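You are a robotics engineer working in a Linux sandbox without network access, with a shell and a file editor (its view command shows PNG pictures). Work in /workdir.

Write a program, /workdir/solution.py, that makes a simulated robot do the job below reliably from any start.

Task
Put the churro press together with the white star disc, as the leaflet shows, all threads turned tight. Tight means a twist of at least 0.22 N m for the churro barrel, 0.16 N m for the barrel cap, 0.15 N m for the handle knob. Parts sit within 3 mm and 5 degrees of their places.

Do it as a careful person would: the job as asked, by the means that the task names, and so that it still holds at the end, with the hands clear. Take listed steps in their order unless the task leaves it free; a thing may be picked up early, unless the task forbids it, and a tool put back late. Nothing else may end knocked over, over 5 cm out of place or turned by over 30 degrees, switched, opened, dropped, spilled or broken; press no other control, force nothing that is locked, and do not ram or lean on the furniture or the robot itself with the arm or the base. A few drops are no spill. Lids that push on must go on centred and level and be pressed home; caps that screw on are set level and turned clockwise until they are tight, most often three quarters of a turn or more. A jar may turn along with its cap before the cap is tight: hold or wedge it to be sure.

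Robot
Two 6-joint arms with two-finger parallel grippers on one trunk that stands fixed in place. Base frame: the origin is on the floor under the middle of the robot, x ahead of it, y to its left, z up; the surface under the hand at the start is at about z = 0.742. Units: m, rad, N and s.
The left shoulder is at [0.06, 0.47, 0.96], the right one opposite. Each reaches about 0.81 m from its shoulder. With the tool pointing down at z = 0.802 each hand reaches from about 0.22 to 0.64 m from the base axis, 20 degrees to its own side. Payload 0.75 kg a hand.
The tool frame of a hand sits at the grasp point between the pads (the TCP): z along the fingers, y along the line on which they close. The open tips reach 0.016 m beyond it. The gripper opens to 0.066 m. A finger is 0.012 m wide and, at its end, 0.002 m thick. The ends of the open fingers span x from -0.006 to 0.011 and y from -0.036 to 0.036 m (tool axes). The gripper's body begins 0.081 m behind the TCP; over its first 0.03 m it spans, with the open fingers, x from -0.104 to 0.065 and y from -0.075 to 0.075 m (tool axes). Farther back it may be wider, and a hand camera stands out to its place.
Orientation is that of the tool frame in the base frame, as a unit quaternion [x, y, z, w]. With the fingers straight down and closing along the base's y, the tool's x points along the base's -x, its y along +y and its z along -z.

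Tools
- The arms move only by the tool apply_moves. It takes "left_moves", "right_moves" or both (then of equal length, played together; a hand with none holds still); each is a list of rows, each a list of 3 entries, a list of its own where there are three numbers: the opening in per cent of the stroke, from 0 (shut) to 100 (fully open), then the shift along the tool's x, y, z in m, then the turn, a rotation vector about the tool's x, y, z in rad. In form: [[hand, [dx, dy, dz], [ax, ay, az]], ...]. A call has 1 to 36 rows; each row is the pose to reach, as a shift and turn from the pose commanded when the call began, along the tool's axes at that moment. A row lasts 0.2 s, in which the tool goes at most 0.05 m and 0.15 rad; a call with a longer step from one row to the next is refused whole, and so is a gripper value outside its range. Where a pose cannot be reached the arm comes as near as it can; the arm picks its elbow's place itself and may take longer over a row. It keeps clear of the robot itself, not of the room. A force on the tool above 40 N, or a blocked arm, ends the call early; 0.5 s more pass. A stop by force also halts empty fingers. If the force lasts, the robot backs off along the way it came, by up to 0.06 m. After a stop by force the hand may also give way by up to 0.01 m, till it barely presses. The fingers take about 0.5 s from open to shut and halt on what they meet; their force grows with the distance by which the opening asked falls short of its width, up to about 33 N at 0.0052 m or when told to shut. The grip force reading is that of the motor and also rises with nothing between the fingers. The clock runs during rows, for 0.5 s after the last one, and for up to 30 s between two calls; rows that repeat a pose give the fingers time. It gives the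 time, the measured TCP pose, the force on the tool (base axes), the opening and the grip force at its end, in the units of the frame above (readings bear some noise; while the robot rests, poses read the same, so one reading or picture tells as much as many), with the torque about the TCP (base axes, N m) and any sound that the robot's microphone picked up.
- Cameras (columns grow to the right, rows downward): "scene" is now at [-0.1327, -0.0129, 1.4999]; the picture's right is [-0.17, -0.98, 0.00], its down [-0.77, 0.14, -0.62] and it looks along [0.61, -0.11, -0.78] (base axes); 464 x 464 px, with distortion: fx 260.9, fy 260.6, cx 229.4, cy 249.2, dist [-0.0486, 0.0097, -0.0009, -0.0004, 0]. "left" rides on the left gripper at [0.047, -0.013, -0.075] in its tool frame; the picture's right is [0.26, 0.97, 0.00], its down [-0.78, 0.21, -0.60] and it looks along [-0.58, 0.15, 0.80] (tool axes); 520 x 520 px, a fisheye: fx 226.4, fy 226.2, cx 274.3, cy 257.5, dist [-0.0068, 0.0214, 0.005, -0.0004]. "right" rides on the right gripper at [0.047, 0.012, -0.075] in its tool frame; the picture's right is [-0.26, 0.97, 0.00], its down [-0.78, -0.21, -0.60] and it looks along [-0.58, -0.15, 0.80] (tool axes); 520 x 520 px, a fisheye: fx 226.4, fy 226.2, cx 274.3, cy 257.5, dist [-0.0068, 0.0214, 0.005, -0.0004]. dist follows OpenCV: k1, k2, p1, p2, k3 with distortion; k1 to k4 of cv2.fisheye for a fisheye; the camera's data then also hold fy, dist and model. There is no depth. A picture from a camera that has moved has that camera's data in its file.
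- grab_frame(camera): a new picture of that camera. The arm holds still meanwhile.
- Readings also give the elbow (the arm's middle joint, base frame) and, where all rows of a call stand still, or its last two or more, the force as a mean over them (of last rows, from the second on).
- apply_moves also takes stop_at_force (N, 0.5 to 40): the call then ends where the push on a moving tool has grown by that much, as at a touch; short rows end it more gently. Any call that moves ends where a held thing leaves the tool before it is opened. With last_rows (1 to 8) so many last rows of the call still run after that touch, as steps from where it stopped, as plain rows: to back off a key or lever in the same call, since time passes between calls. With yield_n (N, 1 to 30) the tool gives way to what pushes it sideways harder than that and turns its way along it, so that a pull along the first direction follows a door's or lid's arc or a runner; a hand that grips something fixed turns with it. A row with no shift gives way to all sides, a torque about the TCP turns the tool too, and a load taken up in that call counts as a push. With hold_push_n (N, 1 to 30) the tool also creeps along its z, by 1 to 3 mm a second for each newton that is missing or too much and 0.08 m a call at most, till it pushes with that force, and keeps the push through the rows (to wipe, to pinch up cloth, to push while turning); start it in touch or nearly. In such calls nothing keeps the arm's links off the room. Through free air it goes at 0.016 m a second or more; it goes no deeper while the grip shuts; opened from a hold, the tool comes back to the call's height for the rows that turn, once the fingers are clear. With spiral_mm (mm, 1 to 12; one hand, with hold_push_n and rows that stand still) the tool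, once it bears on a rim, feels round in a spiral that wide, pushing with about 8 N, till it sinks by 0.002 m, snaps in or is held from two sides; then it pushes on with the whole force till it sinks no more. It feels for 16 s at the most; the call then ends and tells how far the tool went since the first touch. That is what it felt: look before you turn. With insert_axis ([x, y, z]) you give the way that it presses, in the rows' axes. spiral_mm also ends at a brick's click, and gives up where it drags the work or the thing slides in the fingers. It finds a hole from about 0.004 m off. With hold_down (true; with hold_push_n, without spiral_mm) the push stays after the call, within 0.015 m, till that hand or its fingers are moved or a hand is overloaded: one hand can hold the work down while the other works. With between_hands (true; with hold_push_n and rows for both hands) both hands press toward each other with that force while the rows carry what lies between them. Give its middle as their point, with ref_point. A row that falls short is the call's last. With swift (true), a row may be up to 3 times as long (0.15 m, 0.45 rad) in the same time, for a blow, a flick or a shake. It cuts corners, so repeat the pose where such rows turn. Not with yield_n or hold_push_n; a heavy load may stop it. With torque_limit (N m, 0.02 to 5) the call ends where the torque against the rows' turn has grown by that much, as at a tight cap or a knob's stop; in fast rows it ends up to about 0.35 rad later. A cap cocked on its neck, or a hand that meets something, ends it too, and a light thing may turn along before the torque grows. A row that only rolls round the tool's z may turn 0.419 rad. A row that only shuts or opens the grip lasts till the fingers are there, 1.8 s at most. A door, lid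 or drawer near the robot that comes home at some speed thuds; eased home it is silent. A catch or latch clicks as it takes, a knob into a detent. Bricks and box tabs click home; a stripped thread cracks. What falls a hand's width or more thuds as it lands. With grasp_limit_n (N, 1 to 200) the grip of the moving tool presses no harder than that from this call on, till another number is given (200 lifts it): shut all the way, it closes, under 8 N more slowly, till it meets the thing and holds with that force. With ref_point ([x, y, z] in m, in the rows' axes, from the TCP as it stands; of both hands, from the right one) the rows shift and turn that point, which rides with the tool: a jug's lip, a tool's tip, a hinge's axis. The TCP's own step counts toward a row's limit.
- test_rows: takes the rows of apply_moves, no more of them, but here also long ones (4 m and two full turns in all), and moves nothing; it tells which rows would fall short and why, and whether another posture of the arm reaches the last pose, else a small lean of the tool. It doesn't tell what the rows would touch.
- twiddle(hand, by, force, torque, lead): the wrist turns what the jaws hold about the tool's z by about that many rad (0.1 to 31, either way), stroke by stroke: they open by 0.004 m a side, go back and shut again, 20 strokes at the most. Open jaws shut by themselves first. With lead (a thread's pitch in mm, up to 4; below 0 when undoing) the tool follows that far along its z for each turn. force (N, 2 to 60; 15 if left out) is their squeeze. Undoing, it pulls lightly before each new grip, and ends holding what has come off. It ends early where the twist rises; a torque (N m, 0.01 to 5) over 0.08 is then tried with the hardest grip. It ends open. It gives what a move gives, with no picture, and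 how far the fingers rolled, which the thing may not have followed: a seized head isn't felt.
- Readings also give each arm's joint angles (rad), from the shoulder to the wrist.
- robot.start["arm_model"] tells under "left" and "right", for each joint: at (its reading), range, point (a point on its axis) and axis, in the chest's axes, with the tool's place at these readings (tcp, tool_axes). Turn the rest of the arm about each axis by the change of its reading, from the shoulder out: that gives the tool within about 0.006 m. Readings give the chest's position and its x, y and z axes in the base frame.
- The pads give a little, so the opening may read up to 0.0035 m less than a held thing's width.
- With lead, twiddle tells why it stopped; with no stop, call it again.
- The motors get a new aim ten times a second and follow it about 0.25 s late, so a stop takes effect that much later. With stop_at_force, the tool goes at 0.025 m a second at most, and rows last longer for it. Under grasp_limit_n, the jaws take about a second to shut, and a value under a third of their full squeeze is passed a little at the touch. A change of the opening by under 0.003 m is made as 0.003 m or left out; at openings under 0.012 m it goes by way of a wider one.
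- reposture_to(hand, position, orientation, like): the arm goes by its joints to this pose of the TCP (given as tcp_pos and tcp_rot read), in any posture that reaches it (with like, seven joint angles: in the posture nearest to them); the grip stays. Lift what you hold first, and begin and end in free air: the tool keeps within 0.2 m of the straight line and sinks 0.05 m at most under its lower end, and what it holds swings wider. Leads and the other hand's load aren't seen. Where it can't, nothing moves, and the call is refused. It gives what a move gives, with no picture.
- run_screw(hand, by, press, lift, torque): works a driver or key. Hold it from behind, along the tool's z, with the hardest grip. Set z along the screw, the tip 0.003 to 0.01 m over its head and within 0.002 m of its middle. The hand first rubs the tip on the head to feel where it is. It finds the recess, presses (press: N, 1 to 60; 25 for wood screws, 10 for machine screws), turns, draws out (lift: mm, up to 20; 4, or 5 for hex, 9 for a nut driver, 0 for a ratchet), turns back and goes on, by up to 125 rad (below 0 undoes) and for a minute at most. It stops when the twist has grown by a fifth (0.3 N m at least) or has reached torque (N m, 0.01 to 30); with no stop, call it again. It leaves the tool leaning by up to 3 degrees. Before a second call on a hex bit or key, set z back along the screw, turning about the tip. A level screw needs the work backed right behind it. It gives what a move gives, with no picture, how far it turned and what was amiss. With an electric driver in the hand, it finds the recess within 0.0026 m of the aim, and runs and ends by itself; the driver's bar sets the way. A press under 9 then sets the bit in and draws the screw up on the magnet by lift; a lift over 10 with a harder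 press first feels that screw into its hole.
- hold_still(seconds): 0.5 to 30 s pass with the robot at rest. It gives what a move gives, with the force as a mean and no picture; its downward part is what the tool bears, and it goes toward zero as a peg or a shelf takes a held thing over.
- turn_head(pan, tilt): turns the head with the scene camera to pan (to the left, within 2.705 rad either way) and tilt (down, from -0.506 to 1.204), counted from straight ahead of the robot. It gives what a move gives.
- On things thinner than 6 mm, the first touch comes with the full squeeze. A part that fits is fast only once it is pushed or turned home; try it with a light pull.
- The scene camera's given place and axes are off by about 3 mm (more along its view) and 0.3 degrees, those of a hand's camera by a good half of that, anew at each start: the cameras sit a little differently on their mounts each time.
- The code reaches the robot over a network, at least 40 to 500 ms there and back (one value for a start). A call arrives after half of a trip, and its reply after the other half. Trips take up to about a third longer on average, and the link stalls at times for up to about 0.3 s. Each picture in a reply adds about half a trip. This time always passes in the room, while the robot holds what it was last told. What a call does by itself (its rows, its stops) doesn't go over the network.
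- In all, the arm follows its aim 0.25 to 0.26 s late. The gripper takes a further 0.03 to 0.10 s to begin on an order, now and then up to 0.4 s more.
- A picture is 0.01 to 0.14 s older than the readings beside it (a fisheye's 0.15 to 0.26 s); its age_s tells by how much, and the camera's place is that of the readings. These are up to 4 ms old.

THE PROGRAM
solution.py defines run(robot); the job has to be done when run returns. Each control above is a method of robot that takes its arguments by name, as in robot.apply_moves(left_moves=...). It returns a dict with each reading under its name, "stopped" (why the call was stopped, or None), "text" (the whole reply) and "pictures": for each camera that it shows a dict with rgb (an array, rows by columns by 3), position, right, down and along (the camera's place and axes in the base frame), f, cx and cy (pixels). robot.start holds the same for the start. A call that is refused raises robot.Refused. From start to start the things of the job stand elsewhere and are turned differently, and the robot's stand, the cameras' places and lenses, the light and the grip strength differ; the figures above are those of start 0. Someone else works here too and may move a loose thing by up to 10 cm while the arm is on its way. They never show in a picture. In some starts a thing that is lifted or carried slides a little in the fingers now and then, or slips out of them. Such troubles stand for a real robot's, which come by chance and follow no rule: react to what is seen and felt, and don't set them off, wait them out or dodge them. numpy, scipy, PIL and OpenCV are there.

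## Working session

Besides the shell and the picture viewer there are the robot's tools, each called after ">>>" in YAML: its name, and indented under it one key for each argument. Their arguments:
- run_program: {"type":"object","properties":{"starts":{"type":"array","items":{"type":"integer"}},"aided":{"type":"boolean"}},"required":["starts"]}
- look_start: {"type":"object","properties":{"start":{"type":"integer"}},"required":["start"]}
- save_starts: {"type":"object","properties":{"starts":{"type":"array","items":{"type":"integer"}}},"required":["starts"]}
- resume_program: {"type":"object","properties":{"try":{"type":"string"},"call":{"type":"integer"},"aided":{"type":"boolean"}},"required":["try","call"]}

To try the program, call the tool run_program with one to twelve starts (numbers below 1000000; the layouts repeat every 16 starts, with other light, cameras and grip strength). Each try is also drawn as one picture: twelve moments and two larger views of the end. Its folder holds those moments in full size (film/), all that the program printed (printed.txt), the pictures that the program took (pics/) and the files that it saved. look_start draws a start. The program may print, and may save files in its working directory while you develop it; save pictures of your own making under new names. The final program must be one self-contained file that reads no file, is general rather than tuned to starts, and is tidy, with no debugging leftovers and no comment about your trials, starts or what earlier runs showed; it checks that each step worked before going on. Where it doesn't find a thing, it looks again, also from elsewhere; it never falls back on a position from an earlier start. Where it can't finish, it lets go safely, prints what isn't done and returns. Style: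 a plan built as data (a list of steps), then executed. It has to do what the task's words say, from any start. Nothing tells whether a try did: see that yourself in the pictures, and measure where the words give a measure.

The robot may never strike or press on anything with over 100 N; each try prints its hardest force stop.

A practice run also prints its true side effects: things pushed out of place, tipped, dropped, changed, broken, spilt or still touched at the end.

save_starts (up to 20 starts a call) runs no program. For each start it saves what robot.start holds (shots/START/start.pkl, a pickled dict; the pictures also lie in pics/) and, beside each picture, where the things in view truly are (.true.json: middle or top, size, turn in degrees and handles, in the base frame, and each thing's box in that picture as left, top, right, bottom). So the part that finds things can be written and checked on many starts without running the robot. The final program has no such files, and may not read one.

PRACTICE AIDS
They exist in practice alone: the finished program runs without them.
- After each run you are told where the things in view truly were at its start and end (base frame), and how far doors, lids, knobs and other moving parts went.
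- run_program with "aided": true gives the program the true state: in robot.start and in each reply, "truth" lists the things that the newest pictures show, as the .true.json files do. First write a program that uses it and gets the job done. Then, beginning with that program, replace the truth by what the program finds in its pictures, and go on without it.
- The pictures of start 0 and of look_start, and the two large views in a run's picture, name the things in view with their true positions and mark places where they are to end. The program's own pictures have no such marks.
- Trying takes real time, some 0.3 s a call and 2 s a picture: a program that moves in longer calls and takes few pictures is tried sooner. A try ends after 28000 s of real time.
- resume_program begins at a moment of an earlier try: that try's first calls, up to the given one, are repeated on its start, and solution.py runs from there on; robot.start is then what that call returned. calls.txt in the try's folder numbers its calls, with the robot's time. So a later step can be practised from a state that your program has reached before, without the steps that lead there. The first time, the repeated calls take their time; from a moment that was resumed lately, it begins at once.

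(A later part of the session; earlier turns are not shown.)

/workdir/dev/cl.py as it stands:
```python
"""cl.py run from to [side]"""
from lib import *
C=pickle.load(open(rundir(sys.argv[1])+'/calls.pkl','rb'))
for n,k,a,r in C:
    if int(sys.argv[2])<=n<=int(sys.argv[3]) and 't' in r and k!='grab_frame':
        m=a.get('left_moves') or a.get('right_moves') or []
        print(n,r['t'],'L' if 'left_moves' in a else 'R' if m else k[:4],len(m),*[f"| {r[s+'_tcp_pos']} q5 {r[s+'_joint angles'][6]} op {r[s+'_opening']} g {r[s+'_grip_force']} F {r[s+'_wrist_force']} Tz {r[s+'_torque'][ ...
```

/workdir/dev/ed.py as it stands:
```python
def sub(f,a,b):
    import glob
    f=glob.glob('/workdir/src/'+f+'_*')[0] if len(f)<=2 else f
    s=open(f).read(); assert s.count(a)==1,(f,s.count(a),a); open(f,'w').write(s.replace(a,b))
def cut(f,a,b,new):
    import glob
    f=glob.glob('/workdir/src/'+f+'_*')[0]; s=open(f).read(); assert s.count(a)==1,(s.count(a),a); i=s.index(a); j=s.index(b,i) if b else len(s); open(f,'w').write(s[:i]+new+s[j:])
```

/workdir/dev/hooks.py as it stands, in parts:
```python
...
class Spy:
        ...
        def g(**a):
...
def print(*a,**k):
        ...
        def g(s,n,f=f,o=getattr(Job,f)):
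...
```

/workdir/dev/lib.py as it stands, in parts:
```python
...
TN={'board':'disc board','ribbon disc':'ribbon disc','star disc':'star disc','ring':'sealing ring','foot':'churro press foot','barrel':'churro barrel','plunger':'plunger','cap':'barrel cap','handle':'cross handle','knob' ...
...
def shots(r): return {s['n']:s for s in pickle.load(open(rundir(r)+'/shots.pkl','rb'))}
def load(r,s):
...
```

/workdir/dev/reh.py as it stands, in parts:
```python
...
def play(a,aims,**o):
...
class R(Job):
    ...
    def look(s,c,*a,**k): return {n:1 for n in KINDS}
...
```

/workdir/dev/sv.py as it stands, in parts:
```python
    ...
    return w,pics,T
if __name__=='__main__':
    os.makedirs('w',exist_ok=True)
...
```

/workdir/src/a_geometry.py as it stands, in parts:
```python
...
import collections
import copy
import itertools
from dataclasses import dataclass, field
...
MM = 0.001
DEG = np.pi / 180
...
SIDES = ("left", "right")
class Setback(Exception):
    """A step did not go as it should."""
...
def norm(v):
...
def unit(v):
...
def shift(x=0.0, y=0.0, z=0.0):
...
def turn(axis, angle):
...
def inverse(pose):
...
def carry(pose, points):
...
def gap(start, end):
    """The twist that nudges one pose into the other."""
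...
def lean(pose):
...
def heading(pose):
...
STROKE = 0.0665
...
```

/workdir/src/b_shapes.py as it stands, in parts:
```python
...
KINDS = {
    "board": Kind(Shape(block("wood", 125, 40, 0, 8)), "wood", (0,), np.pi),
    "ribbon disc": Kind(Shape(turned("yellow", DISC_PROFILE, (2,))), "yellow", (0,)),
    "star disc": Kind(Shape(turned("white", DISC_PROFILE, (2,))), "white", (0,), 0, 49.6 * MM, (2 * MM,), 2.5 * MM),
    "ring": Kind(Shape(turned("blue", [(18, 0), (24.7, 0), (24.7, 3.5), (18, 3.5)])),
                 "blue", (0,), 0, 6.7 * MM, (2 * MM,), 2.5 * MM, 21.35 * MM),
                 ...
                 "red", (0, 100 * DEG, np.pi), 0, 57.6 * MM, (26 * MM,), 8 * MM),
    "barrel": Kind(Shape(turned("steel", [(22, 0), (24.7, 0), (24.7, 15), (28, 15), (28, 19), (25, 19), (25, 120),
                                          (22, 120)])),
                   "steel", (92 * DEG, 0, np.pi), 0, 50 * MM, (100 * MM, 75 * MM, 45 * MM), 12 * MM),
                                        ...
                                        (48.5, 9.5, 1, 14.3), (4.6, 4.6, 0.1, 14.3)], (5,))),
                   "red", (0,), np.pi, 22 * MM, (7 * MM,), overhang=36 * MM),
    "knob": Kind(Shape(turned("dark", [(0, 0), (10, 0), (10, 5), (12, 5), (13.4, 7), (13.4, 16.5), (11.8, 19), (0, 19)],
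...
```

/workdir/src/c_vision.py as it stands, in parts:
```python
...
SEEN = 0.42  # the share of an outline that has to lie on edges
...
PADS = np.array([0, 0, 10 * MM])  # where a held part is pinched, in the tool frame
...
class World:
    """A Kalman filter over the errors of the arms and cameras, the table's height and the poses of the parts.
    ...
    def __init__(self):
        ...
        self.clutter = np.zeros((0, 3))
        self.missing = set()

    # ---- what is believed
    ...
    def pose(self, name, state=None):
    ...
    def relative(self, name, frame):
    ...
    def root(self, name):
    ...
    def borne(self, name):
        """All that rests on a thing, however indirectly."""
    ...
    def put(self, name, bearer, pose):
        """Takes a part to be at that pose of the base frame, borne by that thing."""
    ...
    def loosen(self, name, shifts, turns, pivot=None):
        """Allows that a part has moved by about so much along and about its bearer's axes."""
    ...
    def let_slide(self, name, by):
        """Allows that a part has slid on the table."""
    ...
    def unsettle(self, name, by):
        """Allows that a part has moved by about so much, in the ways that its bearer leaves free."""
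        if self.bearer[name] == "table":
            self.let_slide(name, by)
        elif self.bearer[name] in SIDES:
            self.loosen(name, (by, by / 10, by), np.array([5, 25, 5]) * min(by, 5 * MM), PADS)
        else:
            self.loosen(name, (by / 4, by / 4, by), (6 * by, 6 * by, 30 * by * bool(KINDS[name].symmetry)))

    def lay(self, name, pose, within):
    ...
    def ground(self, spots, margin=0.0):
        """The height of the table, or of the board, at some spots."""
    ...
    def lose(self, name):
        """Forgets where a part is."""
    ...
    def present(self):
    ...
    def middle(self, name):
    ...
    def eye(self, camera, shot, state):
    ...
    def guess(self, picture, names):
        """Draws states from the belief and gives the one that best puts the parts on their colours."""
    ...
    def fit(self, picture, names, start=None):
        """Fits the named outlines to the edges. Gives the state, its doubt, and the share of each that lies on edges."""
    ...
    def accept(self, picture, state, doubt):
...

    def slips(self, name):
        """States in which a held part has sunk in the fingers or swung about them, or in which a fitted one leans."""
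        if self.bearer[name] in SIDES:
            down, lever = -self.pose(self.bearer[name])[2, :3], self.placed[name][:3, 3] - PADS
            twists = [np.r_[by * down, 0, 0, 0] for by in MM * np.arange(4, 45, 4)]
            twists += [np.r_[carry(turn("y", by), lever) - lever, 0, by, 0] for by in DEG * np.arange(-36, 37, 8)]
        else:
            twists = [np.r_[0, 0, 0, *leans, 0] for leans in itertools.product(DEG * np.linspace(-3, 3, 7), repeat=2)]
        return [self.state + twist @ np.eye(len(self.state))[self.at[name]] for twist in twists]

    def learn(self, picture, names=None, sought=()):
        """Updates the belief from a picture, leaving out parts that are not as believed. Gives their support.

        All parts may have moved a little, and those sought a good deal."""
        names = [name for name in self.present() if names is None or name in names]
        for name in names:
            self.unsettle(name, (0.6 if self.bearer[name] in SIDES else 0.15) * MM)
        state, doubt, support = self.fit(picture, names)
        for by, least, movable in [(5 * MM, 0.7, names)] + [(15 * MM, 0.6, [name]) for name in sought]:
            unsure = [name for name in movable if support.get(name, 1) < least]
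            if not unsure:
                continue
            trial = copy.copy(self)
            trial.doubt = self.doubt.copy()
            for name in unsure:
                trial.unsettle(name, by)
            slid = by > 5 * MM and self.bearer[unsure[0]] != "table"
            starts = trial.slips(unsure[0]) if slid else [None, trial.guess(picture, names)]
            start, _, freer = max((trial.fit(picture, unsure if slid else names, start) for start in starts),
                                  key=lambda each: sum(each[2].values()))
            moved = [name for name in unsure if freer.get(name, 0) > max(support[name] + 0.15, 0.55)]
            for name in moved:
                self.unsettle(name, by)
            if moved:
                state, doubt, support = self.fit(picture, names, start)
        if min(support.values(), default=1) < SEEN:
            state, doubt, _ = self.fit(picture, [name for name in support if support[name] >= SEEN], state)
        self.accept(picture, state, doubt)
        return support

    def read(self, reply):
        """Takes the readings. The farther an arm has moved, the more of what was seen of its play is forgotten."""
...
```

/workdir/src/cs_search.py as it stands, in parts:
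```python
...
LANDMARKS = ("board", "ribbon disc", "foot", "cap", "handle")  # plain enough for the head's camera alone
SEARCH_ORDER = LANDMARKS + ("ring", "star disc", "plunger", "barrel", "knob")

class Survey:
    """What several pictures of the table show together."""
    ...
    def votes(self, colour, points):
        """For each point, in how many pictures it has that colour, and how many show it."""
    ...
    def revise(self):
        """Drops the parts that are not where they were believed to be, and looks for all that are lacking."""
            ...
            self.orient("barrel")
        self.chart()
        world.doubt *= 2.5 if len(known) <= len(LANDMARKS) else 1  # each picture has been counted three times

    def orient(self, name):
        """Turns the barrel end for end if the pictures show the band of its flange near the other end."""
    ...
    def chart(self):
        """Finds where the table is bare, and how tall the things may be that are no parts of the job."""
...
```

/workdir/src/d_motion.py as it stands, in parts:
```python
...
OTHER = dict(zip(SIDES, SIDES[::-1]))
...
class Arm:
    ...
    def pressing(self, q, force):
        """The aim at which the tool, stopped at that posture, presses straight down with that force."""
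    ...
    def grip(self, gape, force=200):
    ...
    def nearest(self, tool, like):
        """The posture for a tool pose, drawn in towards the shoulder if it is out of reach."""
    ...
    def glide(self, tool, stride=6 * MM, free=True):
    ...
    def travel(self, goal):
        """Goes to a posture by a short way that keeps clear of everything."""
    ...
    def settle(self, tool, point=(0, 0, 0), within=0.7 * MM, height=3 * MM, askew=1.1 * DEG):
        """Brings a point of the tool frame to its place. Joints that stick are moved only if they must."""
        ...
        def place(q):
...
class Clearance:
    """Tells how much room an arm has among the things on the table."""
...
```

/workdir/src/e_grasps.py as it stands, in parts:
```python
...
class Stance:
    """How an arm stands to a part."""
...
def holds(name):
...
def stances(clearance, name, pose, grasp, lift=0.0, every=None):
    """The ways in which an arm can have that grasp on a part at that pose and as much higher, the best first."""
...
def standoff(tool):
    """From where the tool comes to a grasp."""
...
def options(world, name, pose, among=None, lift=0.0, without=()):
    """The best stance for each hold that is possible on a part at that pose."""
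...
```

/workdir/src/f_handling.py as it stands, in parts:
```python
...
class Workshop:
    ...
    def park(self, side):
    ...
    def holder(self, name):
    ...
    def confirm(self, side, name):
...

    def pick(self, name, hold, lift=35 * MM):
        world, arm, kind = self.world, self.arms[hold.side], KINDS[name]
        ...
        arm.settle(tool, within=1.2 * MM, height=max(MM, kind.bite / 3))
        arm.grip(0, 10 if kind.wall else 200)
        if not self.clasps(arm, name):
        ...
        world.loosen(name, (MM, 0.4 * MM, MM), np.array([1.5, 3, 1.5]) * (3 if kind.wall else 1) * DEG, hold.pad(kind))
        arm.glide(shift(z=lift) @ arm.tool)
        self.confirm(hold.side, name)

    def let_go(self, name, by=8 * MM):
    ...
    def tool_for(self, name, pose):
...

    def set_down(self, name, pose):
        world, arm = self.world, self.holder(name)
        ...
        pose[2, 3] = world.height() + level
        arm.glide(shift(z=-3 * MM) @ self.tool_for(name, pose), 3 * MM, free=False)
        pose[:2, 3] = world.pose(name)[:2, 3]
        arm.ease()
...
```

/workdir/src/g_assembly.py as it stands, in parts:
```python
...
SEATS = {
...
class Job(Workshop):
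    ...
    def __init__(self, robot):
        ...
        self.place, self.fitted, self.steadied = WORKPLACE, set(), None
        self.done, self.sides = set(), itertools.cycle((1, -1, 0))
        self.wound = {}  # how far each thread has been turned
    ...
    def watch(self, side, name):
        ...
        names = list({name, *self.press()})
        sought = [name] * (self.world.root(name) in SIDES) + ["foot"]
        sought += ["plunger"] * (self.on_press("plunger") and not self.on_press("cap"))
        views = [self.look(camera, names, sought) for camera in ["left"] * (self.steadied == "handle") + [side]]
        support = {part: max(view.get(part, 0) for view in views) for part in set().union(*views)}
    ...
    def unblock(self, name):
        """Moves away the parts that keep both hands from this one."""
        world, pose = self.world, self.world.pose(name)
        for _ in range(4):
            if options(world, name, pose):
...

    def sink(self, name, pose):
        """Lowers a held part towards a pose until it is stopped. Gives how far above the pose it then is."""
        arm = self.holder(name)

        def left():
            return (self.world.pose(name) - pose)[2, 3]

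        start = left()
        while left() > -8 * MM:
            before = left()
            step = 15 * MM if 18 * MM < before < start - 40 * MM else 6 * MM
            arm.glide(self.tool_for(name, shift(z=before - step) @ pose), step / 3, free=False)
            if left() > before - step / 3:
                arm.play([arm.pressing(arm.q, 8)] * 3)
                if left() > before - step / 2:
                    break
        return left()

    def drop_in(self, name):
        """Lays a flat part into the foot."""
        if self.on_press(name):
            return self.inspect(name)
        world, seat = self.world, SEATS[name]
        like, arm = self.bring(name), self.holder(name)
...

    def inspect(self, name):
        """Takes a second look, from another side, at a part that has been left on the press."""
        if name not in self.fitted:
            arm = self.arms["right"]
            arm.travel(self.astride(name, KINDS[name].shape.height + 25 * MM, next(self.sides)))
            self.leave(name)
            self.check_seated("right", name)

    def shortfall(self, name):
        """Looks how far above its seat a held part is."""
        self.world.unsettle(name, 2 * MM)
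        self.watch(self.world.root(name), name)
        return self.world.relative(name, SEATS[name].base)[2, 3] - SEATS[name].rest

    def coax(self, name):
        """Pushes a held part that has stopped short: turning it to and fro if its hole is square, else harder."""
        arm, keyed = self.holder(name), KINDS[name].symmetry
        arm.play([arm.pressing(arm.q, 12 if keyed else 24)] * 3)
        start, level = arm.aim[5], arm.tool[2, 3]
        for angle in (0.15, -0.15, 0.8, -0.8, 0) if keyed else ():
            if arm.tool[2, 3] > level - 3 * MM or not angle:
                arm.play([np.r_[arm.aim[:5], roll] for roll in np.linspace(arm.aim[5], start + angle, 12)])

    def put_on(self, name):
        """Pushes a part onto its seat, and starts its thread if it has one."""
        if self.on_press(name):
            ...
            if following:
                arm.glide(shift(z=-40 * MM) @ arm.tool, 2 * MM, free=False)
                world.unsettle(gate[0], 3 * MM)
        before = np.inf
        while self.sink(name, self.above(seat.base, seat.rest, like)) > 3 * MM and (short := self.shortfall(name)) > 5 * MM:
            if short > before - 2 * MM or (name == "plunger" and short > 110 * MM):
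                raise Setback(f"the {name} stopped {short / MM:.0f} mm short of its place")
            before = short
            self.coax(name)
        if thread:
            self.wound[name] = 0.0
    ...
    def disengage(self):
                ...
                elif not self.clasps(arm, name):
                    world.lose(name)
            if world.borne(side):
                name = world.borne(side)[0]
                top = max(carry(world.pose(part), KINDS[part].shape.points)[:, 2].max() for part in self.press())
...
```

View /workdir/dev/v.png

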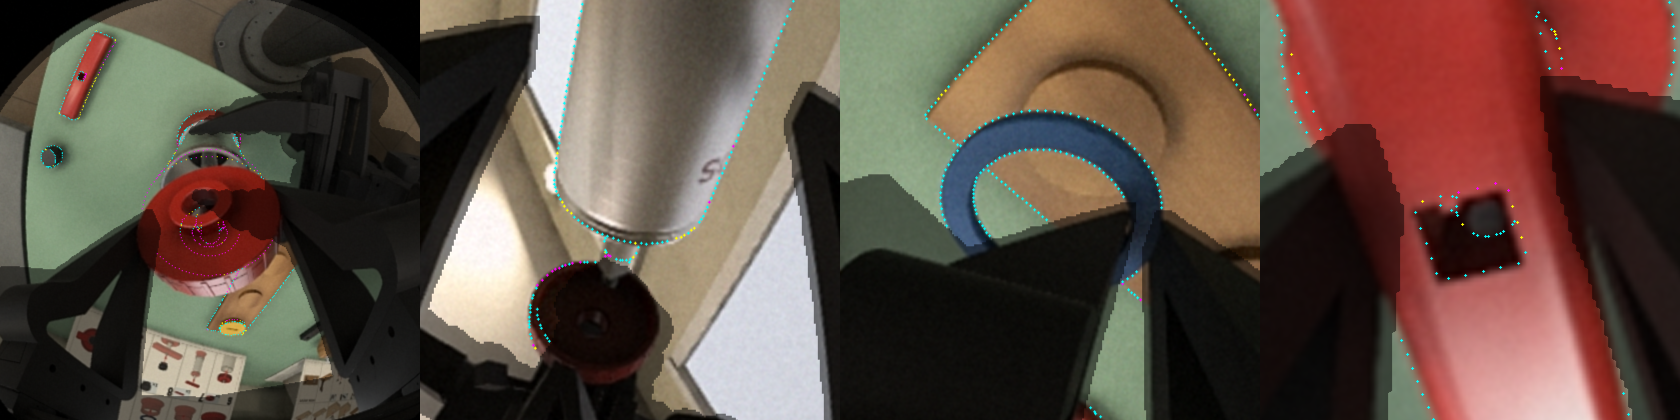

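```bash
cd /workdir/dev; python cl.py 037_start39 103 118 left | cut -c1-110 | sed -n '1,2p;10,16p'; cat > bh.py <<'E'
"""held parts: error of learn() against truth"""
from lib import *
def f(r):
    o=[]; 
    for n,s in shots(r).items():
        if s['camera']=='scene' or n<28: continue
        w=World(); w.__dict__.update(pickle.loads(zlib.decompress(s['world'])))
        for name in w.borne(s['camera'])[:1]:
            if name not in NAMES: continue
            w,p=load(r,s); a=w.pose(name); su=w.learn(p,None,[name]).get(name,0); g=gap(a,w.pose(name)); d=norm(w.middle(name)-carry(a,KINDS[name].shape.middle))*1e3
            o.append(f"{n}:{su:.2f}"+(f"(moved {d:.0f}mm {norm(g[3:5])/DEG:.0f}d)" if d>3 else ''))
    print(r[-2:],*o,flush=True)
NAMES=sys.argv[1].split(',')
from multiprocessing import Pool
Pool(2).map(f,[d.split('/')[-1] for a in sys.argv[2:] for d in sorted(glob.glob(f'/workdir/runs/{a}*'))],1)
E
python bh.py barrel 037 034_start16
```

```text
103 265.5 L 7 | [0.5352 -0.0684 0.7843] q5 0.812 op 0.066 g 0.2 F [-2.3 3.0 0.1] Tz 0.01
104 267.9 L 8 | [0.534 -0.068 0.7796] q5 0.796 op 0.066 g 0.0 F [4.2 -3.9 0.5] Tz -0.1
112 284.0 L 7 | [0.5346 -0.0674 0.7776] q5 0.82 op 0.066 g 0.1 F [-0.4 0.5 0.9] Tz -0.02
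113 286.1 L 6 | [0.5323 -0.0682 0.7762] q5 0.792 op 0.066 g 0.0 F [-5.9 4.3 1.2] Tz 0.11
114 287.9 L 5 | [0.5343 -0.0684 0.7783] q5 0.805 op 0.066 g 0.0 F [3.5 -3.9 -0.3] Tz -0.06
115 289.8 L 6 | [0.5334 -0.0677 0.7753] q5 0.798 op 0.066 g 0.1 F [0.9 -0.4 0.0] Tz 0.02
116 291.8 L 4 | [0.533 -0.0681 0.7776] q5 0.805 op 0.0 g 24.6 F [-4.0 3.7 1.6] Tz 0.02
117 292.7 R 1 | [0.533 -0.0681 0.7776] q5 0.805 op 0.0 g 24.3 F [-4.7 3.7 2.1] Tz 0.02
118 293.8 L 1 | [0.5326 -0.0682 0.7771] q5 0.799 op 0.0 g 24.4 F [6.3 -5.7 -1.8] Tz -0.08
32 128:0.91 130:0.90 143:0.96 146:0.92(moved 7mm 1d) 148:0.95 150:0.94
33 152:0.78 154:0.83 169:0.94 172:0.97 174:0.94
34 53:0.81 57:0.73 180:0.98 183:0.97 185:0.95 188:0.97
37 141:0.83 143:0.91 159:0.94 162:0.82 164:0.87 174:0.86
35 112:0.79 116:0.47(moved 33mm 1d) 158:0.79 162:0.73(moved 9mm 2d) 177:0.91(moved 7mm 0d) 180:0.83(moved 3mm 1d) 182:0.90 190:0.83
42
39 153:0.82 155:0.78 171:0.67 173:0.90 186:0.96 189:0.91 191:0.93 194:0.93 198:0.91
43 114:0.65 116:0.70 129:0.94 132:0.90 134:0.92 136:0.91
44 112:0.86 116:0.92 132:0.89 135:0.88 137:0.91 139:0.84
45 158:0.70 160:0.78 175:0.90 177:0.92 190:0.95 193:0.95 195:0.95 202:0.95
46 146:0.84 150:0.73 165:0.96 168:0.97 170:0.94
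47 141:0.84 145:0.78(moved 7mm 0d) 161:0.91 164:0.99 166:0.99 169:0.99
16 166:0.80 169:0.74 183:0.89(moved 28mm 0d) 186:0.84(moved 26mm 5d) 247:0.93(moved 5mm 1d)
```

```bash
cd /workdir/dev; grep -E "= .* barrel \[|SET_DOWN barrel" ../runs/037_start39/log.txt | head -2 | cut -c1-120; cat > t2.py <<'E'
from lib import *
for r,n in (('037_start35',116),('037_start35',162),('037_start39',171),('037_start43',114),('034_start16',183)):
    w,p=load(r,shots(r)[n]); w.unsettle('barrel',.6*MM); N=['barrel']
    def show(x): return '%.2f@%.0f'%(x[2].get('barrel',0),norm(carry(w.pose('barrel',x[0]),(0,0,.06))-w.middle('barrel'))*1e3)
    t=copy.deepcopy(w); t.unsettle('barrel',15*MM)
    print(n,show(w.fit(p,N)),show(w.fit(p,N,w.state)),'free',show(t.fit(p,N,t.state)),'|',*[show(t.fit(p,N,s)) for s in t.slips('barrel')[:11]])
E
python t2.py; cp ../src/b_shapes.py /tmp/b.py; PYTHONPATH=. python - <<'E'
from ed import *
sub('b','''(25, 120),
                                          (22, 120)])),''','''(25, 120),
                                          (22, 120)], (3, 4, 6))),''')
E
python t2.py
```

```text
153   = 0.0483 barrel [0.531, -0.131, 0.805] yaw -51.0 tilt 92
153 SET_DOWN barrel [ 0.57 -0.19  0.77]
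116 0.42@1 0.44@0 free 0.48@1 | 0.58@3 0.58@3 0.61@6 0.44@12 0.36@25 0.38@29 0.63@33 0.61@33 0.52@5 0.56@4 0.57@4
162 0.45@0 0.40@0 free 0.50@2 | 0.66@6 0.73@9 0.76@9 0.79@9 0.69@10 0.57@10 0.54@2 0.55@2 0.52@2 0.54@2 0.46@2
171 0.67@1 0.77@1 free 0.64@1 | 0.57@6 0.65@6 0.50@11 0.30@14 0.64@13 0.48@16 0.20@22 0.13@23 0.15@23 0.12@23 0.09@25
114 0.65@0 0.65@0 free 0.67@0 | 0.68@1 0.55@4 0.49@4 0.47@6 0.56@6 0.46@6 0.40@25 0.47@27 0.43@36 0.42@34 0.40@28
183 0.49@0 0.44@1 free 0.58@18 | 0.58@18 0.57@18 0.60@20 0.89@28 0.89@28 0.89@28 0.89@28 0.89@28 0.89@28 0.89@28 0.89@28
116 0.38@1 0.30@0 free 0.42@1 | 0.62@4 0.58@4 0.64@6 0.42@12 0.36@25 0.38@29 0.62@33 0.61@33 0.52@5 0.56@4 0.59@4
162 0.44@0 0.45@0 free 0.48@2 | 0.62@6 0.75@9 0.77@9 0.77@9 0.55@11 0.61@12 0.44@2 0.46@2 0.47@2 0.47@2 0.43@2
171 0.67@1 0.77@1 free 0.64@1 | 0.59@6 0.65@6 0.49@11 0.28@14 0.64@13 0.50@16 0.21@22 0.16@23 0.17@23 0.15@23 0.10@26
114 0.67@0 0.64@0 free 0.72@1 | 0.73@2 0.52@4 0.45@4 0.46@6 0.53@6 0.47@6 0.36@25 0.47@27 0.37@36 0.37@33 0.38@27
183 0.46@0 0.42@0 free 0.61@19 | 0.60@19 0.59@18 0.58@19 0.87@28 0.86@28 0.86@28 0.86@28 0.86@28 0.86@28 0.86@28 0.86@28
```

```bash
cd /workdir/dev; cp /tmp/b.py ../src/b_shapes.py; PYTHONPATH=. python - <<'E'
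from ed import *
cut('c','    def slips(self, name):','    def read(self, reply)','''    def slips(self, name):
        """States in which a held part has slid in the fingers or swung about them, or in which a fitted one leans."""
        if self.bearer[name] in SIDES:
            down, lever = -self.pose(self.bearer[name])[2, :3], self.placed[name][:3, 3] - PADS
            cases = [(sunk, 0) for sunk in range(-12, 45, 4)] + list(itertools.product((0, -9), range(-45, 46, 10)))
            twists = [np.r_[carry(turn("y", swung * DEG), lever) - lever + sunk * MM * down, 0, swung * DEG, 0]
                      for sunk, swung in cases]
        else:
            twists = [np.r_[0, 0, 0, *leans, 0] for leans in itertools.product(DEG * np.arange(-3, 4), repeat=2)]
        return [self.state + twist @ np.eye(len(self.state))[self.at[name]] for twist in twists]

    def seek(self, picture, names, unsure, by):
        """Fits a picture as if some parts had moved by about so much. Gives the likeliest state and its support."""
        trial = copy.copy(self)
        trial.doubt = self.doubt.copy()
        for name in unsure:
            trial.unsettle(name, by)
        if by > 5 * MM and self.bearer[unsure[0]] != "table":
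            fits = [trial.fit(picture, unsure, start) for start in trial.slips(unsure[0])]
        else:
            fits = [trial.fit(picture, names, start) for start in (None, trial.guess(picture, names))]
        state, _, support = max(fits, key=lambda fit: sum(fit[2].values())
                                - 4 * norm((fit[0] - self.state)[self.at[unsure[0]][:3]]))
        return state, support

    def learn(self, picture, names=None, sought=()):
        """Updates the belief from a picture, leaving out parts that are not as believed. Gives their support.

        Loose parts may have moved a little, and those sought a good deal."""
        names = [name for name in self.present() if names is None or name in names]
        for name in names:
            self.unsettle(name, (0.6 if self.bearer[name] in SIDES else 0.15) * MM)
        state, doubt, support = self.fit(picture, names)
        loose = [name for name in names if self.bearer[name] not in KINDS]
        rounds = [(5 * MM, 0.7, dict.fromkeys([*loose, *sought]))]
        rounds += [(15 * MM, 0.6, [name]) for name in sought if name in (*loose, "plunger")]
        for by, least, movable in rounds:
            unsure = [name for name in movable if support.get(name, 1) < least]
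            start, freer = self.seek(picture, names, unsure, by) if unsure else (None, {})
            moved = [name for name in unsure if freer.get(name, 0) > max(support[name] + 0.15, 0.55)]
            for name in moved:
                self.unsettle(name, by)
            if moved:
                state, doubt, support = self.fit(picture, names, start)
        if min(support.values(), default=1) < SEEN:
            state, doubt, _ = self.fit(picture, [name for name in support if support[name] >= SEEN], state)
        self.accept(picture, state, doubt)
        return support

''')
sub('c','''            self.let_slide(name, by)
        elif self.bearer[name] in SIDES:
            self.loosen(name, (by, by / 10, by), np.array([5, 25, 5]) * min(by, 5 * MM), PADS)''','''            self.let_slide(name, by)
            if by > 5 * MM and name in self.fallen:  # it may lie across an edge
                self.loosen(name, (0, 0, 4 * MM), (0.15, 0.15, 0))
        elif self.bearer[name] in SIDES:
            self.loosen(name, (by, by / 10, by), np.minimum(np.array([5, 25, 5]) * by, (0.03, 0.2, 0.03)), PADS)''')
sub('c','        self.missing = set()\n','        self.missing, self.fallen = set(), set()\n')
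sub('g','''        sought = [name] * (self.world.root(name) in SIDES) + ["foot"]
        sought += ["plunger"] * (self.on_press("plunger") and not self.on_press("cap"))
        views = [self.look(camera, names, sought) for''','''        views = [self.look(camera, names, [name, "foot"]) for''')
sub('g','''                    world.lose(name)
''','''                    world.lose(name)
                    world.fallen.add(name)
''')
# sink moves to the workshop
cut('g','    def sink(self, name, pose):','    def drop_in(','')
sub('f','''    def set_down(self''','''    def sink(self, name, pose):
        """Lowers a held part towards a pose until it is stopped. Gives how far above the pose it then is."""
        arm = self.holder(name)

        def left():
            return (self.world.pose(name) - pose)[2, 3]

        start = left()
        while left() > -8 * MM:
            before = left()
            step = 15 * MM if 18 * MM < before < start - 40 * MM else 6 * MM
            arm.glide(self.tool_for(name, shift(z=before - step) @ pose), step / 3, free=False)
            if left() > before - step / 3:
                arm.play([arm.pressing(arm.q, 8)] * 3)
                if left() > before - step / 2:
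                    break
        return left()

    def set_down(self''')
sub('f','''        arm.glide(shift(z=-3 * MM) @ self.tool_for(name, pose), 3 * MM, free=False)
''','''        arm.glide(self.tool_for(name, pose), 3 * MM, free=False)
        self.sink(name, pose)
''')
cut('f','    def pick(self','''        arm.grip(0, 10 if''','''    def approach(self, name, side, way):
        """Brings the open fingers of a hand around a part, looking at it on the way."""
        world, arm, kind = self.world, self.arms[side], KINDS[name]
        arm.gape = min(kind.width + (12 if kind.wall else 22) * MM, STROKE)
        away, grasp = standoff(way.tool), inverse(world.pose(name)) @ way.tool
        arm.travel(arm.nearest(shift(*away) @ way.tool, way.q))
        for share in (0.45, 0):
            world.unsettle(name, 2 * MM)
            self.confirm(side, name)
            tool = shift(*share * away) @ world.pose(name) @ grasp
            arm.glide(tool)
        arm.settle(tool, within=1.2 * MM, height=max(MM, kind.bite / 3))

    def pick(self, name, hold):
        world, arm, kind = self.world, self.arms[hold.side], KINDS[name]
        self.park(OTHER[hold.side])
        ways = stances(Clearance(world, hold.side, (name, *world.borne(name))), name, world.pose(name), hold.grasp(kind))
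        if not ways:
            raise Setback(f"there is no room to take the {name}")
        self.approach(name, hold.side, ways[0])
''')
sub('f','arm.glide(shift(z=lift) @ arm.tool)\n        self.confirm(hold.side, name)\n','''arm.glide(shift(z=35 * MM) @ arm.tool)
        self.confirm(hold.side, name)

    def topple(self, name):
        """Pushes a bar that stands on its edge over with a fingertip."""
        world, kind = self.world, KINDS[name]
        middle = world.middle(name)
        flat = shift(*middle[:2], world.ground(middle)) @ turn("z", heading(world.pose(name)))
        ways = options(world, name, flat, [hold for hold in holds(name) if not hold.along])
        if not ways:
            raise Setback(f"there is no room to lay the {name} flat")
        hold = min(ways, key=lambda hold: ways[hold].cost)
        arm, way = self.arms[hold.side], ways[hold]
        self.park(OTHER[hold.side])
        self.approach(name, hold.side, Stance(way.cost, shift(z=kind.shape.height) @ way.tool, way.q))
        push = shift(*unit(way.tool[:2, 1]) * (arm.gape / 2 + 8 * MM))
        arm.glide(push @ arm.tool, 4 * MM, free=False)
        world.lay(name, shift(*(world.middle(name) - middle + 0.6 * push[:3, 3])[:2]) @ flat, 5 * MM)
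        arm.glide(shift(*standoff(arm.tool)) @ arm.tool)
        self.confirm(hold.side, name)
''')
sub('b','"red", (0,), np.pi, 22 * MM','"red", (0, np.pi / 2), np.pi, 22 * MM')
sub('g','''        world, pose = self.world, self.world.pose(name)
        for _ in range(4):''','''        if name == "handle" and lean(self.world.pose(name)) > 1:
            self.topple(name)
        world, pose = self.world, self.world.pose(name)
        for _ in range(4):''')
sub('g','"""Moves away the parts that keep both hands from this one."""','"""Sees to it that a hand can take a part, moving away others that keep both hands from it."""')
# guarded first gate
sub('g','''                arm.glide(shift(z=-40 * MM) @ arm.tool, 2 * MM, free=False)
                world.unsettle(gate[0], 3 * MM)
        before = np.inf
        while self.sink(name, self.above(seat.base, seat.rest, like)) > 3 * MM and (short := self.shortfall(name)) > 5 * MM:
            if short > before - 2 * MM or (name == "plunger" and short > 110 * MM):
                raise Setback(f"the {name} stopped {short / MM:.0f} mm short of its place")
            before = short
            self.coax(name)
''','''                self.push(name, like, following[0], following[1] + 24 * MM)
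                world.unsettle(gate[0], 3 * MM)
        self.push(name, like, seat.base, seat.rest)
''')
cut('g','    def shortfall(self','    def put_on(','''    def push(self, name, like, base, height):
        """Lowers a held part to some height on the axis of another, coaxing it wherever it catches."""
        before = 110 * MM
        while self.sink(name, self.above(base, height, like)) > 3 * MM:
            self.world.unsettle(name, 2 * MM)
            self.watch(self.world.root(name), name)
            short = self.world.relative(name, base)[2, 3] - height
            if short < 5 * MM:
                return
            if short > before - 2 * MM:
                raise Setback(f"the {name} stopped {short / MM:.0f} mm short")
            before = short
            self.coax(name)

    def coax(self, name):
        """Presses on a held part that has caught: turning it to and fro if it is held from above, else harder."""
        arm = self.holder(name)
        angles = () if SEATS[name].tilts else (0.15, -0.15, 0.8, -0.8, 0) if KINDS[name].symmetry else (-0.3, 0)
        arm.play([arm.pressing(arm.q, 12 if angles else 24)] * 3)
        start, level = arm.aim[5], arm.tool[2, 3]
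        for angle in angles:
            if arm.tool[2, 3] > level - 3 * MM or not angle:
                arm.play([np.r_[arm.aim[:5], roll] for roll in np.linspace(arm.aim[5], start + angle, 12)])

''')
cut('g','    def inspect(self','    def push(','''    def inspect(self, name):
        """Looks from several sides at a part that has been left on the press, until it is seen to sit in its place."""
        arm = self.arms["right"]
        self.park("left")
        for roll in np.linspace(-1.2, 1.2, 4):
            arm.gape = STROKE
            arm.travel(self.astride(SEATS[name].base, self.level(name) + KINDS[name].shape.height + 30 * MM, roll))
            self.leave(name)
            with contextlib.suppress(Setback):
                return self.check_seated("right", name)
            if name in FLAT:
                self.rake(roll)
        raise Setback(f"the {name} does not sit in its place")

    def rake(self, roll):
        """Pushes whatever has caught on the rim of the foot inwards from two sides, and then down."""
        arm = self.arms["right"]
        for gape, height in MM * np.array([(66, 1.8), (46, 18), (38, -8), (38, 20)]):
            tool = self.world.tool("right", self.astride("foot", KINDS["foot"].shape.height + height, roll))
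            arm.grip(gape, 8)
            arm.glide(tool, 4 * MM, free=height > 0)
            if gape > KINDS["foot"].width:
                arm.settle(tool, within=MM, height=MM)

''')
sub('g','self.done, self.sides = set(), itertools.cycle((1, -1, 0))','self.done = set()')
sub('g','''        if self.on_press(name):
            return self.inspect(name)
        world, seat, thread''','''        if name in self.fitted:
            return
        if self.on_press(name):
            return self.inspect(name)
        world, seat, thread''')
sub('a','import copy\n','import contextlib\nimport copy\n')
sub('cs','''SEARCH_ORDER = LANDMARKS + ("ring", "star disc", "plunger",''','''FLAT = ("ring", "star disc")
SEARCH_ORDER = LANDMARKS + FLAT + ("plunger",''')
sub('cs','''        self.chart()
''','''        for name in world.missing.intersection(FLAT):
            self.look_in_foot(name)
        self.chart()
''')
sub('cs','''    def orient(self''','''    def look_in_foot(self, name):
        """Takes a flat part to have fallen into the foot if its colour shows there."""
        pose = self.world.pose("foot") @ shift(z=28 * MM)
        coloured, shown = self.votes(KINDS[name].colour, carry(pose, KINDS[name].shape.skin))
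        if coloured.sum() > 0.12 * shown.sum():
            self.world.put(name, "foot", pose)

    def orient(self''')
E
python - <<'E'
from lib import *
for r,n,name,so in (('037_start35',116,'barrel',1),('037_start45',374,'cap',1),('037_start45',365,'plunger',0),('034_start16',183,'barrel',1),('036_start38',284,'plunger',1)):
    s=shots(r)[n]; w,p=load(r,s); a=w.pose(name); t=time.time(); su=w.learn(p,None,[name]*so); print(n,round(su[name],2),gap(a,w.pose(name))*U,lean(w.pose(name))/DEG,s['truth'][TN[name]]['tilt'],time.time()-t)
E
cat > rs.py <<'E'
"""replay a later survey: rs.py run first_call"""
from lib import *
def replay(r,n0,rounds=1):
    S=shots(r); ks=sorted(k for k in S if k>=n0); ks=ks[[S[k]['camera'] for k in ks].index('scene'):]; ks=ks[:1+8*rounds]; pics=[]
    for k in ks: w,p=load(r,S[k]); pics.append(p)
    return Survey(w,pics),S[k]['truth']
if __name__=='__main__':
    sv,T=replay(sys.argv[1],int(sys.argv[2])); w=sv.world; print(w.missing)
    for n in FLAT:
        c,s=sv.votes(KINDS[n].colour,carry(w.pose('foot')@shift(z=.028),KINDS[n].shape.skin)); print(n,c.sum()/s.sum())
    m=list(w.missing); sv.revise(); print(w.missing)
    for n in m: print(n,w.bearer[n],w.middle(n),lean(w.pose(n))/DEG,T[TN[n]])
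E
python rs.py 037_start42 84; python rs.py 037_start35 466;  python rs.py 036_start42 47
```

```text
116 0.83 [-2.035  0.604 -2.54   3.988 -3.256  0.664] 4.712611382013911 4 2.1159045696258545
374 0.15 [-0.345 -0.221  0.451  0.107  0.121  0.033] 1.5409286217627305 72 2.2984471321105957
365 0.65 [-0.274  0.326  0.222  0.031 -0.015 -0.   ] 0.5740162014427916 1 0.768181324005127
183 0.89 [  0.805  -0.291 -27.513  -0.212  -0.353   0.093] 0.6910737308166535 1 2.385230779647827
284 0.58 [-2.237  0.05   1.055 -1.095  1.203  0.002] 1.6270113320934354 2 2.4904227256774902
{'ring'}
ring 0.4370208
star disc 0.027098237
set()
ring foot [ 0.333 -0.071  0.777] 0.11894853824104595 {'name': 'sealing ring', 'centre': [0.326, -0.062, 0.783], 'size': [0.05, 0.05, 0.004], 'yaw': 81.0, 'tilt': 22, 'foot_top_z': [0.771, 0.796]}
{'handle'}
ring 0.008266282
star disc 0.17150927
set()
handle table [0.567 0.002 0.756] 89.97763496820512 {'name': 'cross handle', 'centre': [0.557, 0.008, 0.754], 'size': [0.1, 0.022, 0.014], 'yaw': 65.0, 'tilt': 90, 'foot_top_z': [0.743, 0.765]}
set()
ring 2.4234819e-06
star disc 0.0
set()
```

```bash
cd /workdir; ls; wc -l src/*; cat build.py; cat exp/all.py; cat dev/hooks.py
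```

```text
build.py
dev
exp
lg
pics
pr
runs
shots
solution.py
src
start0
   158 src/a_geometry.py
   146 src/b_shapes.py
   492 src/c_vision.py
   217 src/cs_search.py
   245 src/d_motion.py
   161 src/e_grasps.py
   184 src/f_handling.py
   515 src/g_assembly.py
    48 src/h_plan.py
  2166 total
"""usage: build.py [experiment file] [run folder, checkpoint]   (no arguments: the final program)"""
import glob,sys,pickle,base64,zlib
s='\n\n'.join(open(f).read() for f in sorted(glob.glob('/workdir/src/*.py')))
if len(sys.argv)>1:
    s+='\n\nSAVED=None\n'
    if len(sys.argv)>2:
        d=glob.glob(f'/workdir/runs/{sys.argv[2]}*')[0]; C=pickle.load(open(d+'/marks.pkl','rb'))
        if len(sys.argv)<4: print([(k,v[0]) for k,v in C.items()]); sys.exit()
        n,b=C[sys.argv[3]]; print('resume',d.split('/')[-1],'call',n); s+=f'SAVED=({n},{base64.b64encode(b)!r})\n'
    s+=open('/workdir/dev/hooks.py').read()+'\n'+open('/workdir/exp/'+sys.argv[1]+'.py').read()
open('/workdir/solution.py','w').write(s); compile(s,'solution.py','exec')
ATTEMPTS=3
def main(robot): whole(robot)
# ---- dev hooks
import sys,pickle,zlib,base64,traceback,copy,time
np.set_printoptions(suppress=True,linewidth=220,precision=2)
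LOGF=open('log.txt','w'); MARKS={}; SHOTS=[]; CALLS=[]
class Spy:
    n=0
    def __init__(s,r): s.r=r; s.start=r.start; s.Refused=r.Refused; s.truth={}; s.note(r.start)
    def note(s,rep):
        for t in rep.get('truth') or []:
            if 'size' in t: s.truth[t['name']]=t
    def __getattr__(s,k):
        f=getattr(s.r,k)
        def g(**a):
            try: rep=f(**a)
            except s.Refused as e:
                Spy.n+=1; log('REFUSED',k,e); raise
            Spy.n+=1; s.note(rep)
            CALLS.append((Spy.n,k,a,{x:y for x,y in rep.items() if x not in('pictures',)}))
            extra=[l for l in rep.get('text','').split('\n') if not l.startswith(('t:','left_','right_','chest','head','left joints','right joints','truth'))]
            if extra and k!='grab_frame': log('  >',k,' | '.join(extra)[:400])
            return rep
        return g
def log(*a): print(Spy.n,*a,file=LOGF,flush=True)
def dump(w): return {k:copy.deepcopy(v) for k,v in w.__dict__.items() if k not in('robot','world','arms')}
TN={'board':'disc board','ribbon disc':'ribbon disc','star disc':'star disc','ring':'sealing ring','foot':'churro press foot','barrel':'churro barrel','plunger':'plunger','cap':'barrel cap','handle':'cross handle','knob':'handle knob'}
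_pic=World.picture
def _picture(w,camera,shot):
    SHOTS.append(dict(n=Spy.n,png=cv2.imencode('.png',shot['rgb'])[1],camera=camera,shot={k:v for k,v in shot.items() if k!='rgb'},world=zlib.compress(pickle.dumps(dump(w)),1),truth=copy.deepcopy(SPY.truth)))
    return _pic(w,camera,shot)
World.picture=_picture
def mark(name,shop):
    MARKS[name]=(Spy.n,zlib.compress(pickle.dumps((dump(shop),dump(shop.world),{s:dump(a) for s,a in shop.arms.items()})))); log('MARK',name)
def restore(robot,cls):
    a,b,c=pickle.loads(zlib.decompress(base64.b64decode(SAVED[1]))); Spy.n=SAVED[0]
    shop=cls.__new__(cls); shop.__dict__.update(a); shop.robot=robot; shop.world=World(); shop.world.__dict__.update(b); shop.arms={}
    for s in SIDES:
        x=shop.arms[s]=Arm.__new__(Arm); x.__dict__.update(c[s]); x.robot=robot; x.world=shop.world
    log('restored',abs(shop.world.joints['right']-np.delete(robot.start['right_joint angles'],2)).max() if 'right_joint angles' in robot.start else '')
    return shop
_run=globals().get('run')
def run(robot):
    global SPY
    SPY=Spy(robot); t0=time.process_time()
    try: main(SPY)
    except Exception: e=traceback.format_exc(); log(e); print(e[-150:])
    finally:
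        log('cpu',time.process_time()-t0)
        pickle.dump(MARKS,open('marks.pkl','wb')); pickle.dump(SHOTS,open('shots.pkl','wb')); pickle.dump(CALLS,open('calls.pkl','wb'))
U=np.array([1e3]*3+[1/DEG]*3)
def tpose(n,t):
    return shift(*t['centre'])@turn('z',t['yaw']*DEG+(n=='board')*np.pi/2)@turn('y',t['tilt']*DEG)@shift(*-KINDS[n].shape.middle)
def terr(w,n):
    t=SPY.truth.get(TN[n])
    return '' if t is None else '[%.0f %.0f %.0f]'%tuple((carry(w.pose(n),KINDS[n].shape.middle)-t['centre'])*1e3)
def tr(n):
    t=SPY.truth[TN[n]]; return f"{n} {t['centre']} yaw {t['yaw']} tilt {t['tilt']}"
_learn=World.learn
def learn(w,p,*a):
    r=_learn(w,p,*a)
    if sys._getframe(1).f_code.co_name=='study': return r
    log('  see',p.camera[0],'h%.1f'%(w.height()*1e3),' '.join(f'{n[:4]}:{v:.2f}{terr(w,n)}' for n,v in r.items())); return r
World.learn=learn
def F(a):
    r=a.reply; f=np.r_[r.get(a.side+'_mean force',r[a.side+'_wrist_force']),r[a.side+'_torque']]; J=slope(lambda x:links(a.side,x)[2],a.q,range(6))
    return f"F {f} tau {J.T@f} lag {((a.q-a.aim-a.rest_lag(a.q))*1e3).round(0)}"
def traced(cls,f,after=None):
    g=getattr(cls,f)
    def h(s,*a,**k):
        log(f.upper(),*[x for x in a if isinstance(x,(str,Hold))],*[x[:3,3] for x in a if f=='set_down' and isinstance(x,np.ndarray)]); r=g(s,*a,**k)
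        if after: log('  =',*after(s,*a))
        return r
    setattr(cls,f,h)
traced(Workshop,'pick',lambda s,n,h,*a:(s.arms[h.side].opening,tr(n))); traced(Workshop,'set_down')
traced(Job,'line_up',lambda s,n,like,base,h:(gap(s.above(base,h,like),s.world.pose(n))*U,tr(n),tr(base)))
traced(Job,'check_seated',lambda s,side,n:(gap(shift(z=s.level(n)),s.world.relative(n,SEATS[n].base))[:3]*1e3,tr(n),tr(SEATS[n].base)))
traced(Job,'steady')

traced(Job,'recover'); traced(Workshop,'survey',lambda s:[n[:4]+terr(s.world,n) for n in s.world.present()])
_print=print
def print(*a,**k):
    if 'file' not in k: log('PRINT',*a)
    _print(*a,**k)
def whole(robot,stop=None):
    s=restore(robot,Job) if SAVED else Job(robot)
    for f in {f for f,n in PLAN}:
        def g(s,n,f=f,o=getattr(Job,f)):
            if sys._getframe(1).f_code.co_name=='execute':
                k=PLAN.index((f,n))
                if f'{k}' not in MARKS: mark(f'{k}',s)
                log('STEP',k,f,n,'t',CALLS[-1][3].get('t') if CALLS else 0,'real',round(time.time()-T0))
            o(s,n)
        setattr(Job,f,g)
    execute(s,PLAN[:stop]); s.stand_back(); print('done',len(s.done),'calls',Spy.n); s.snap('scene')
    for n in ['foot',*SEATS]: log('END',tr(n))
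T0=time.time()
```

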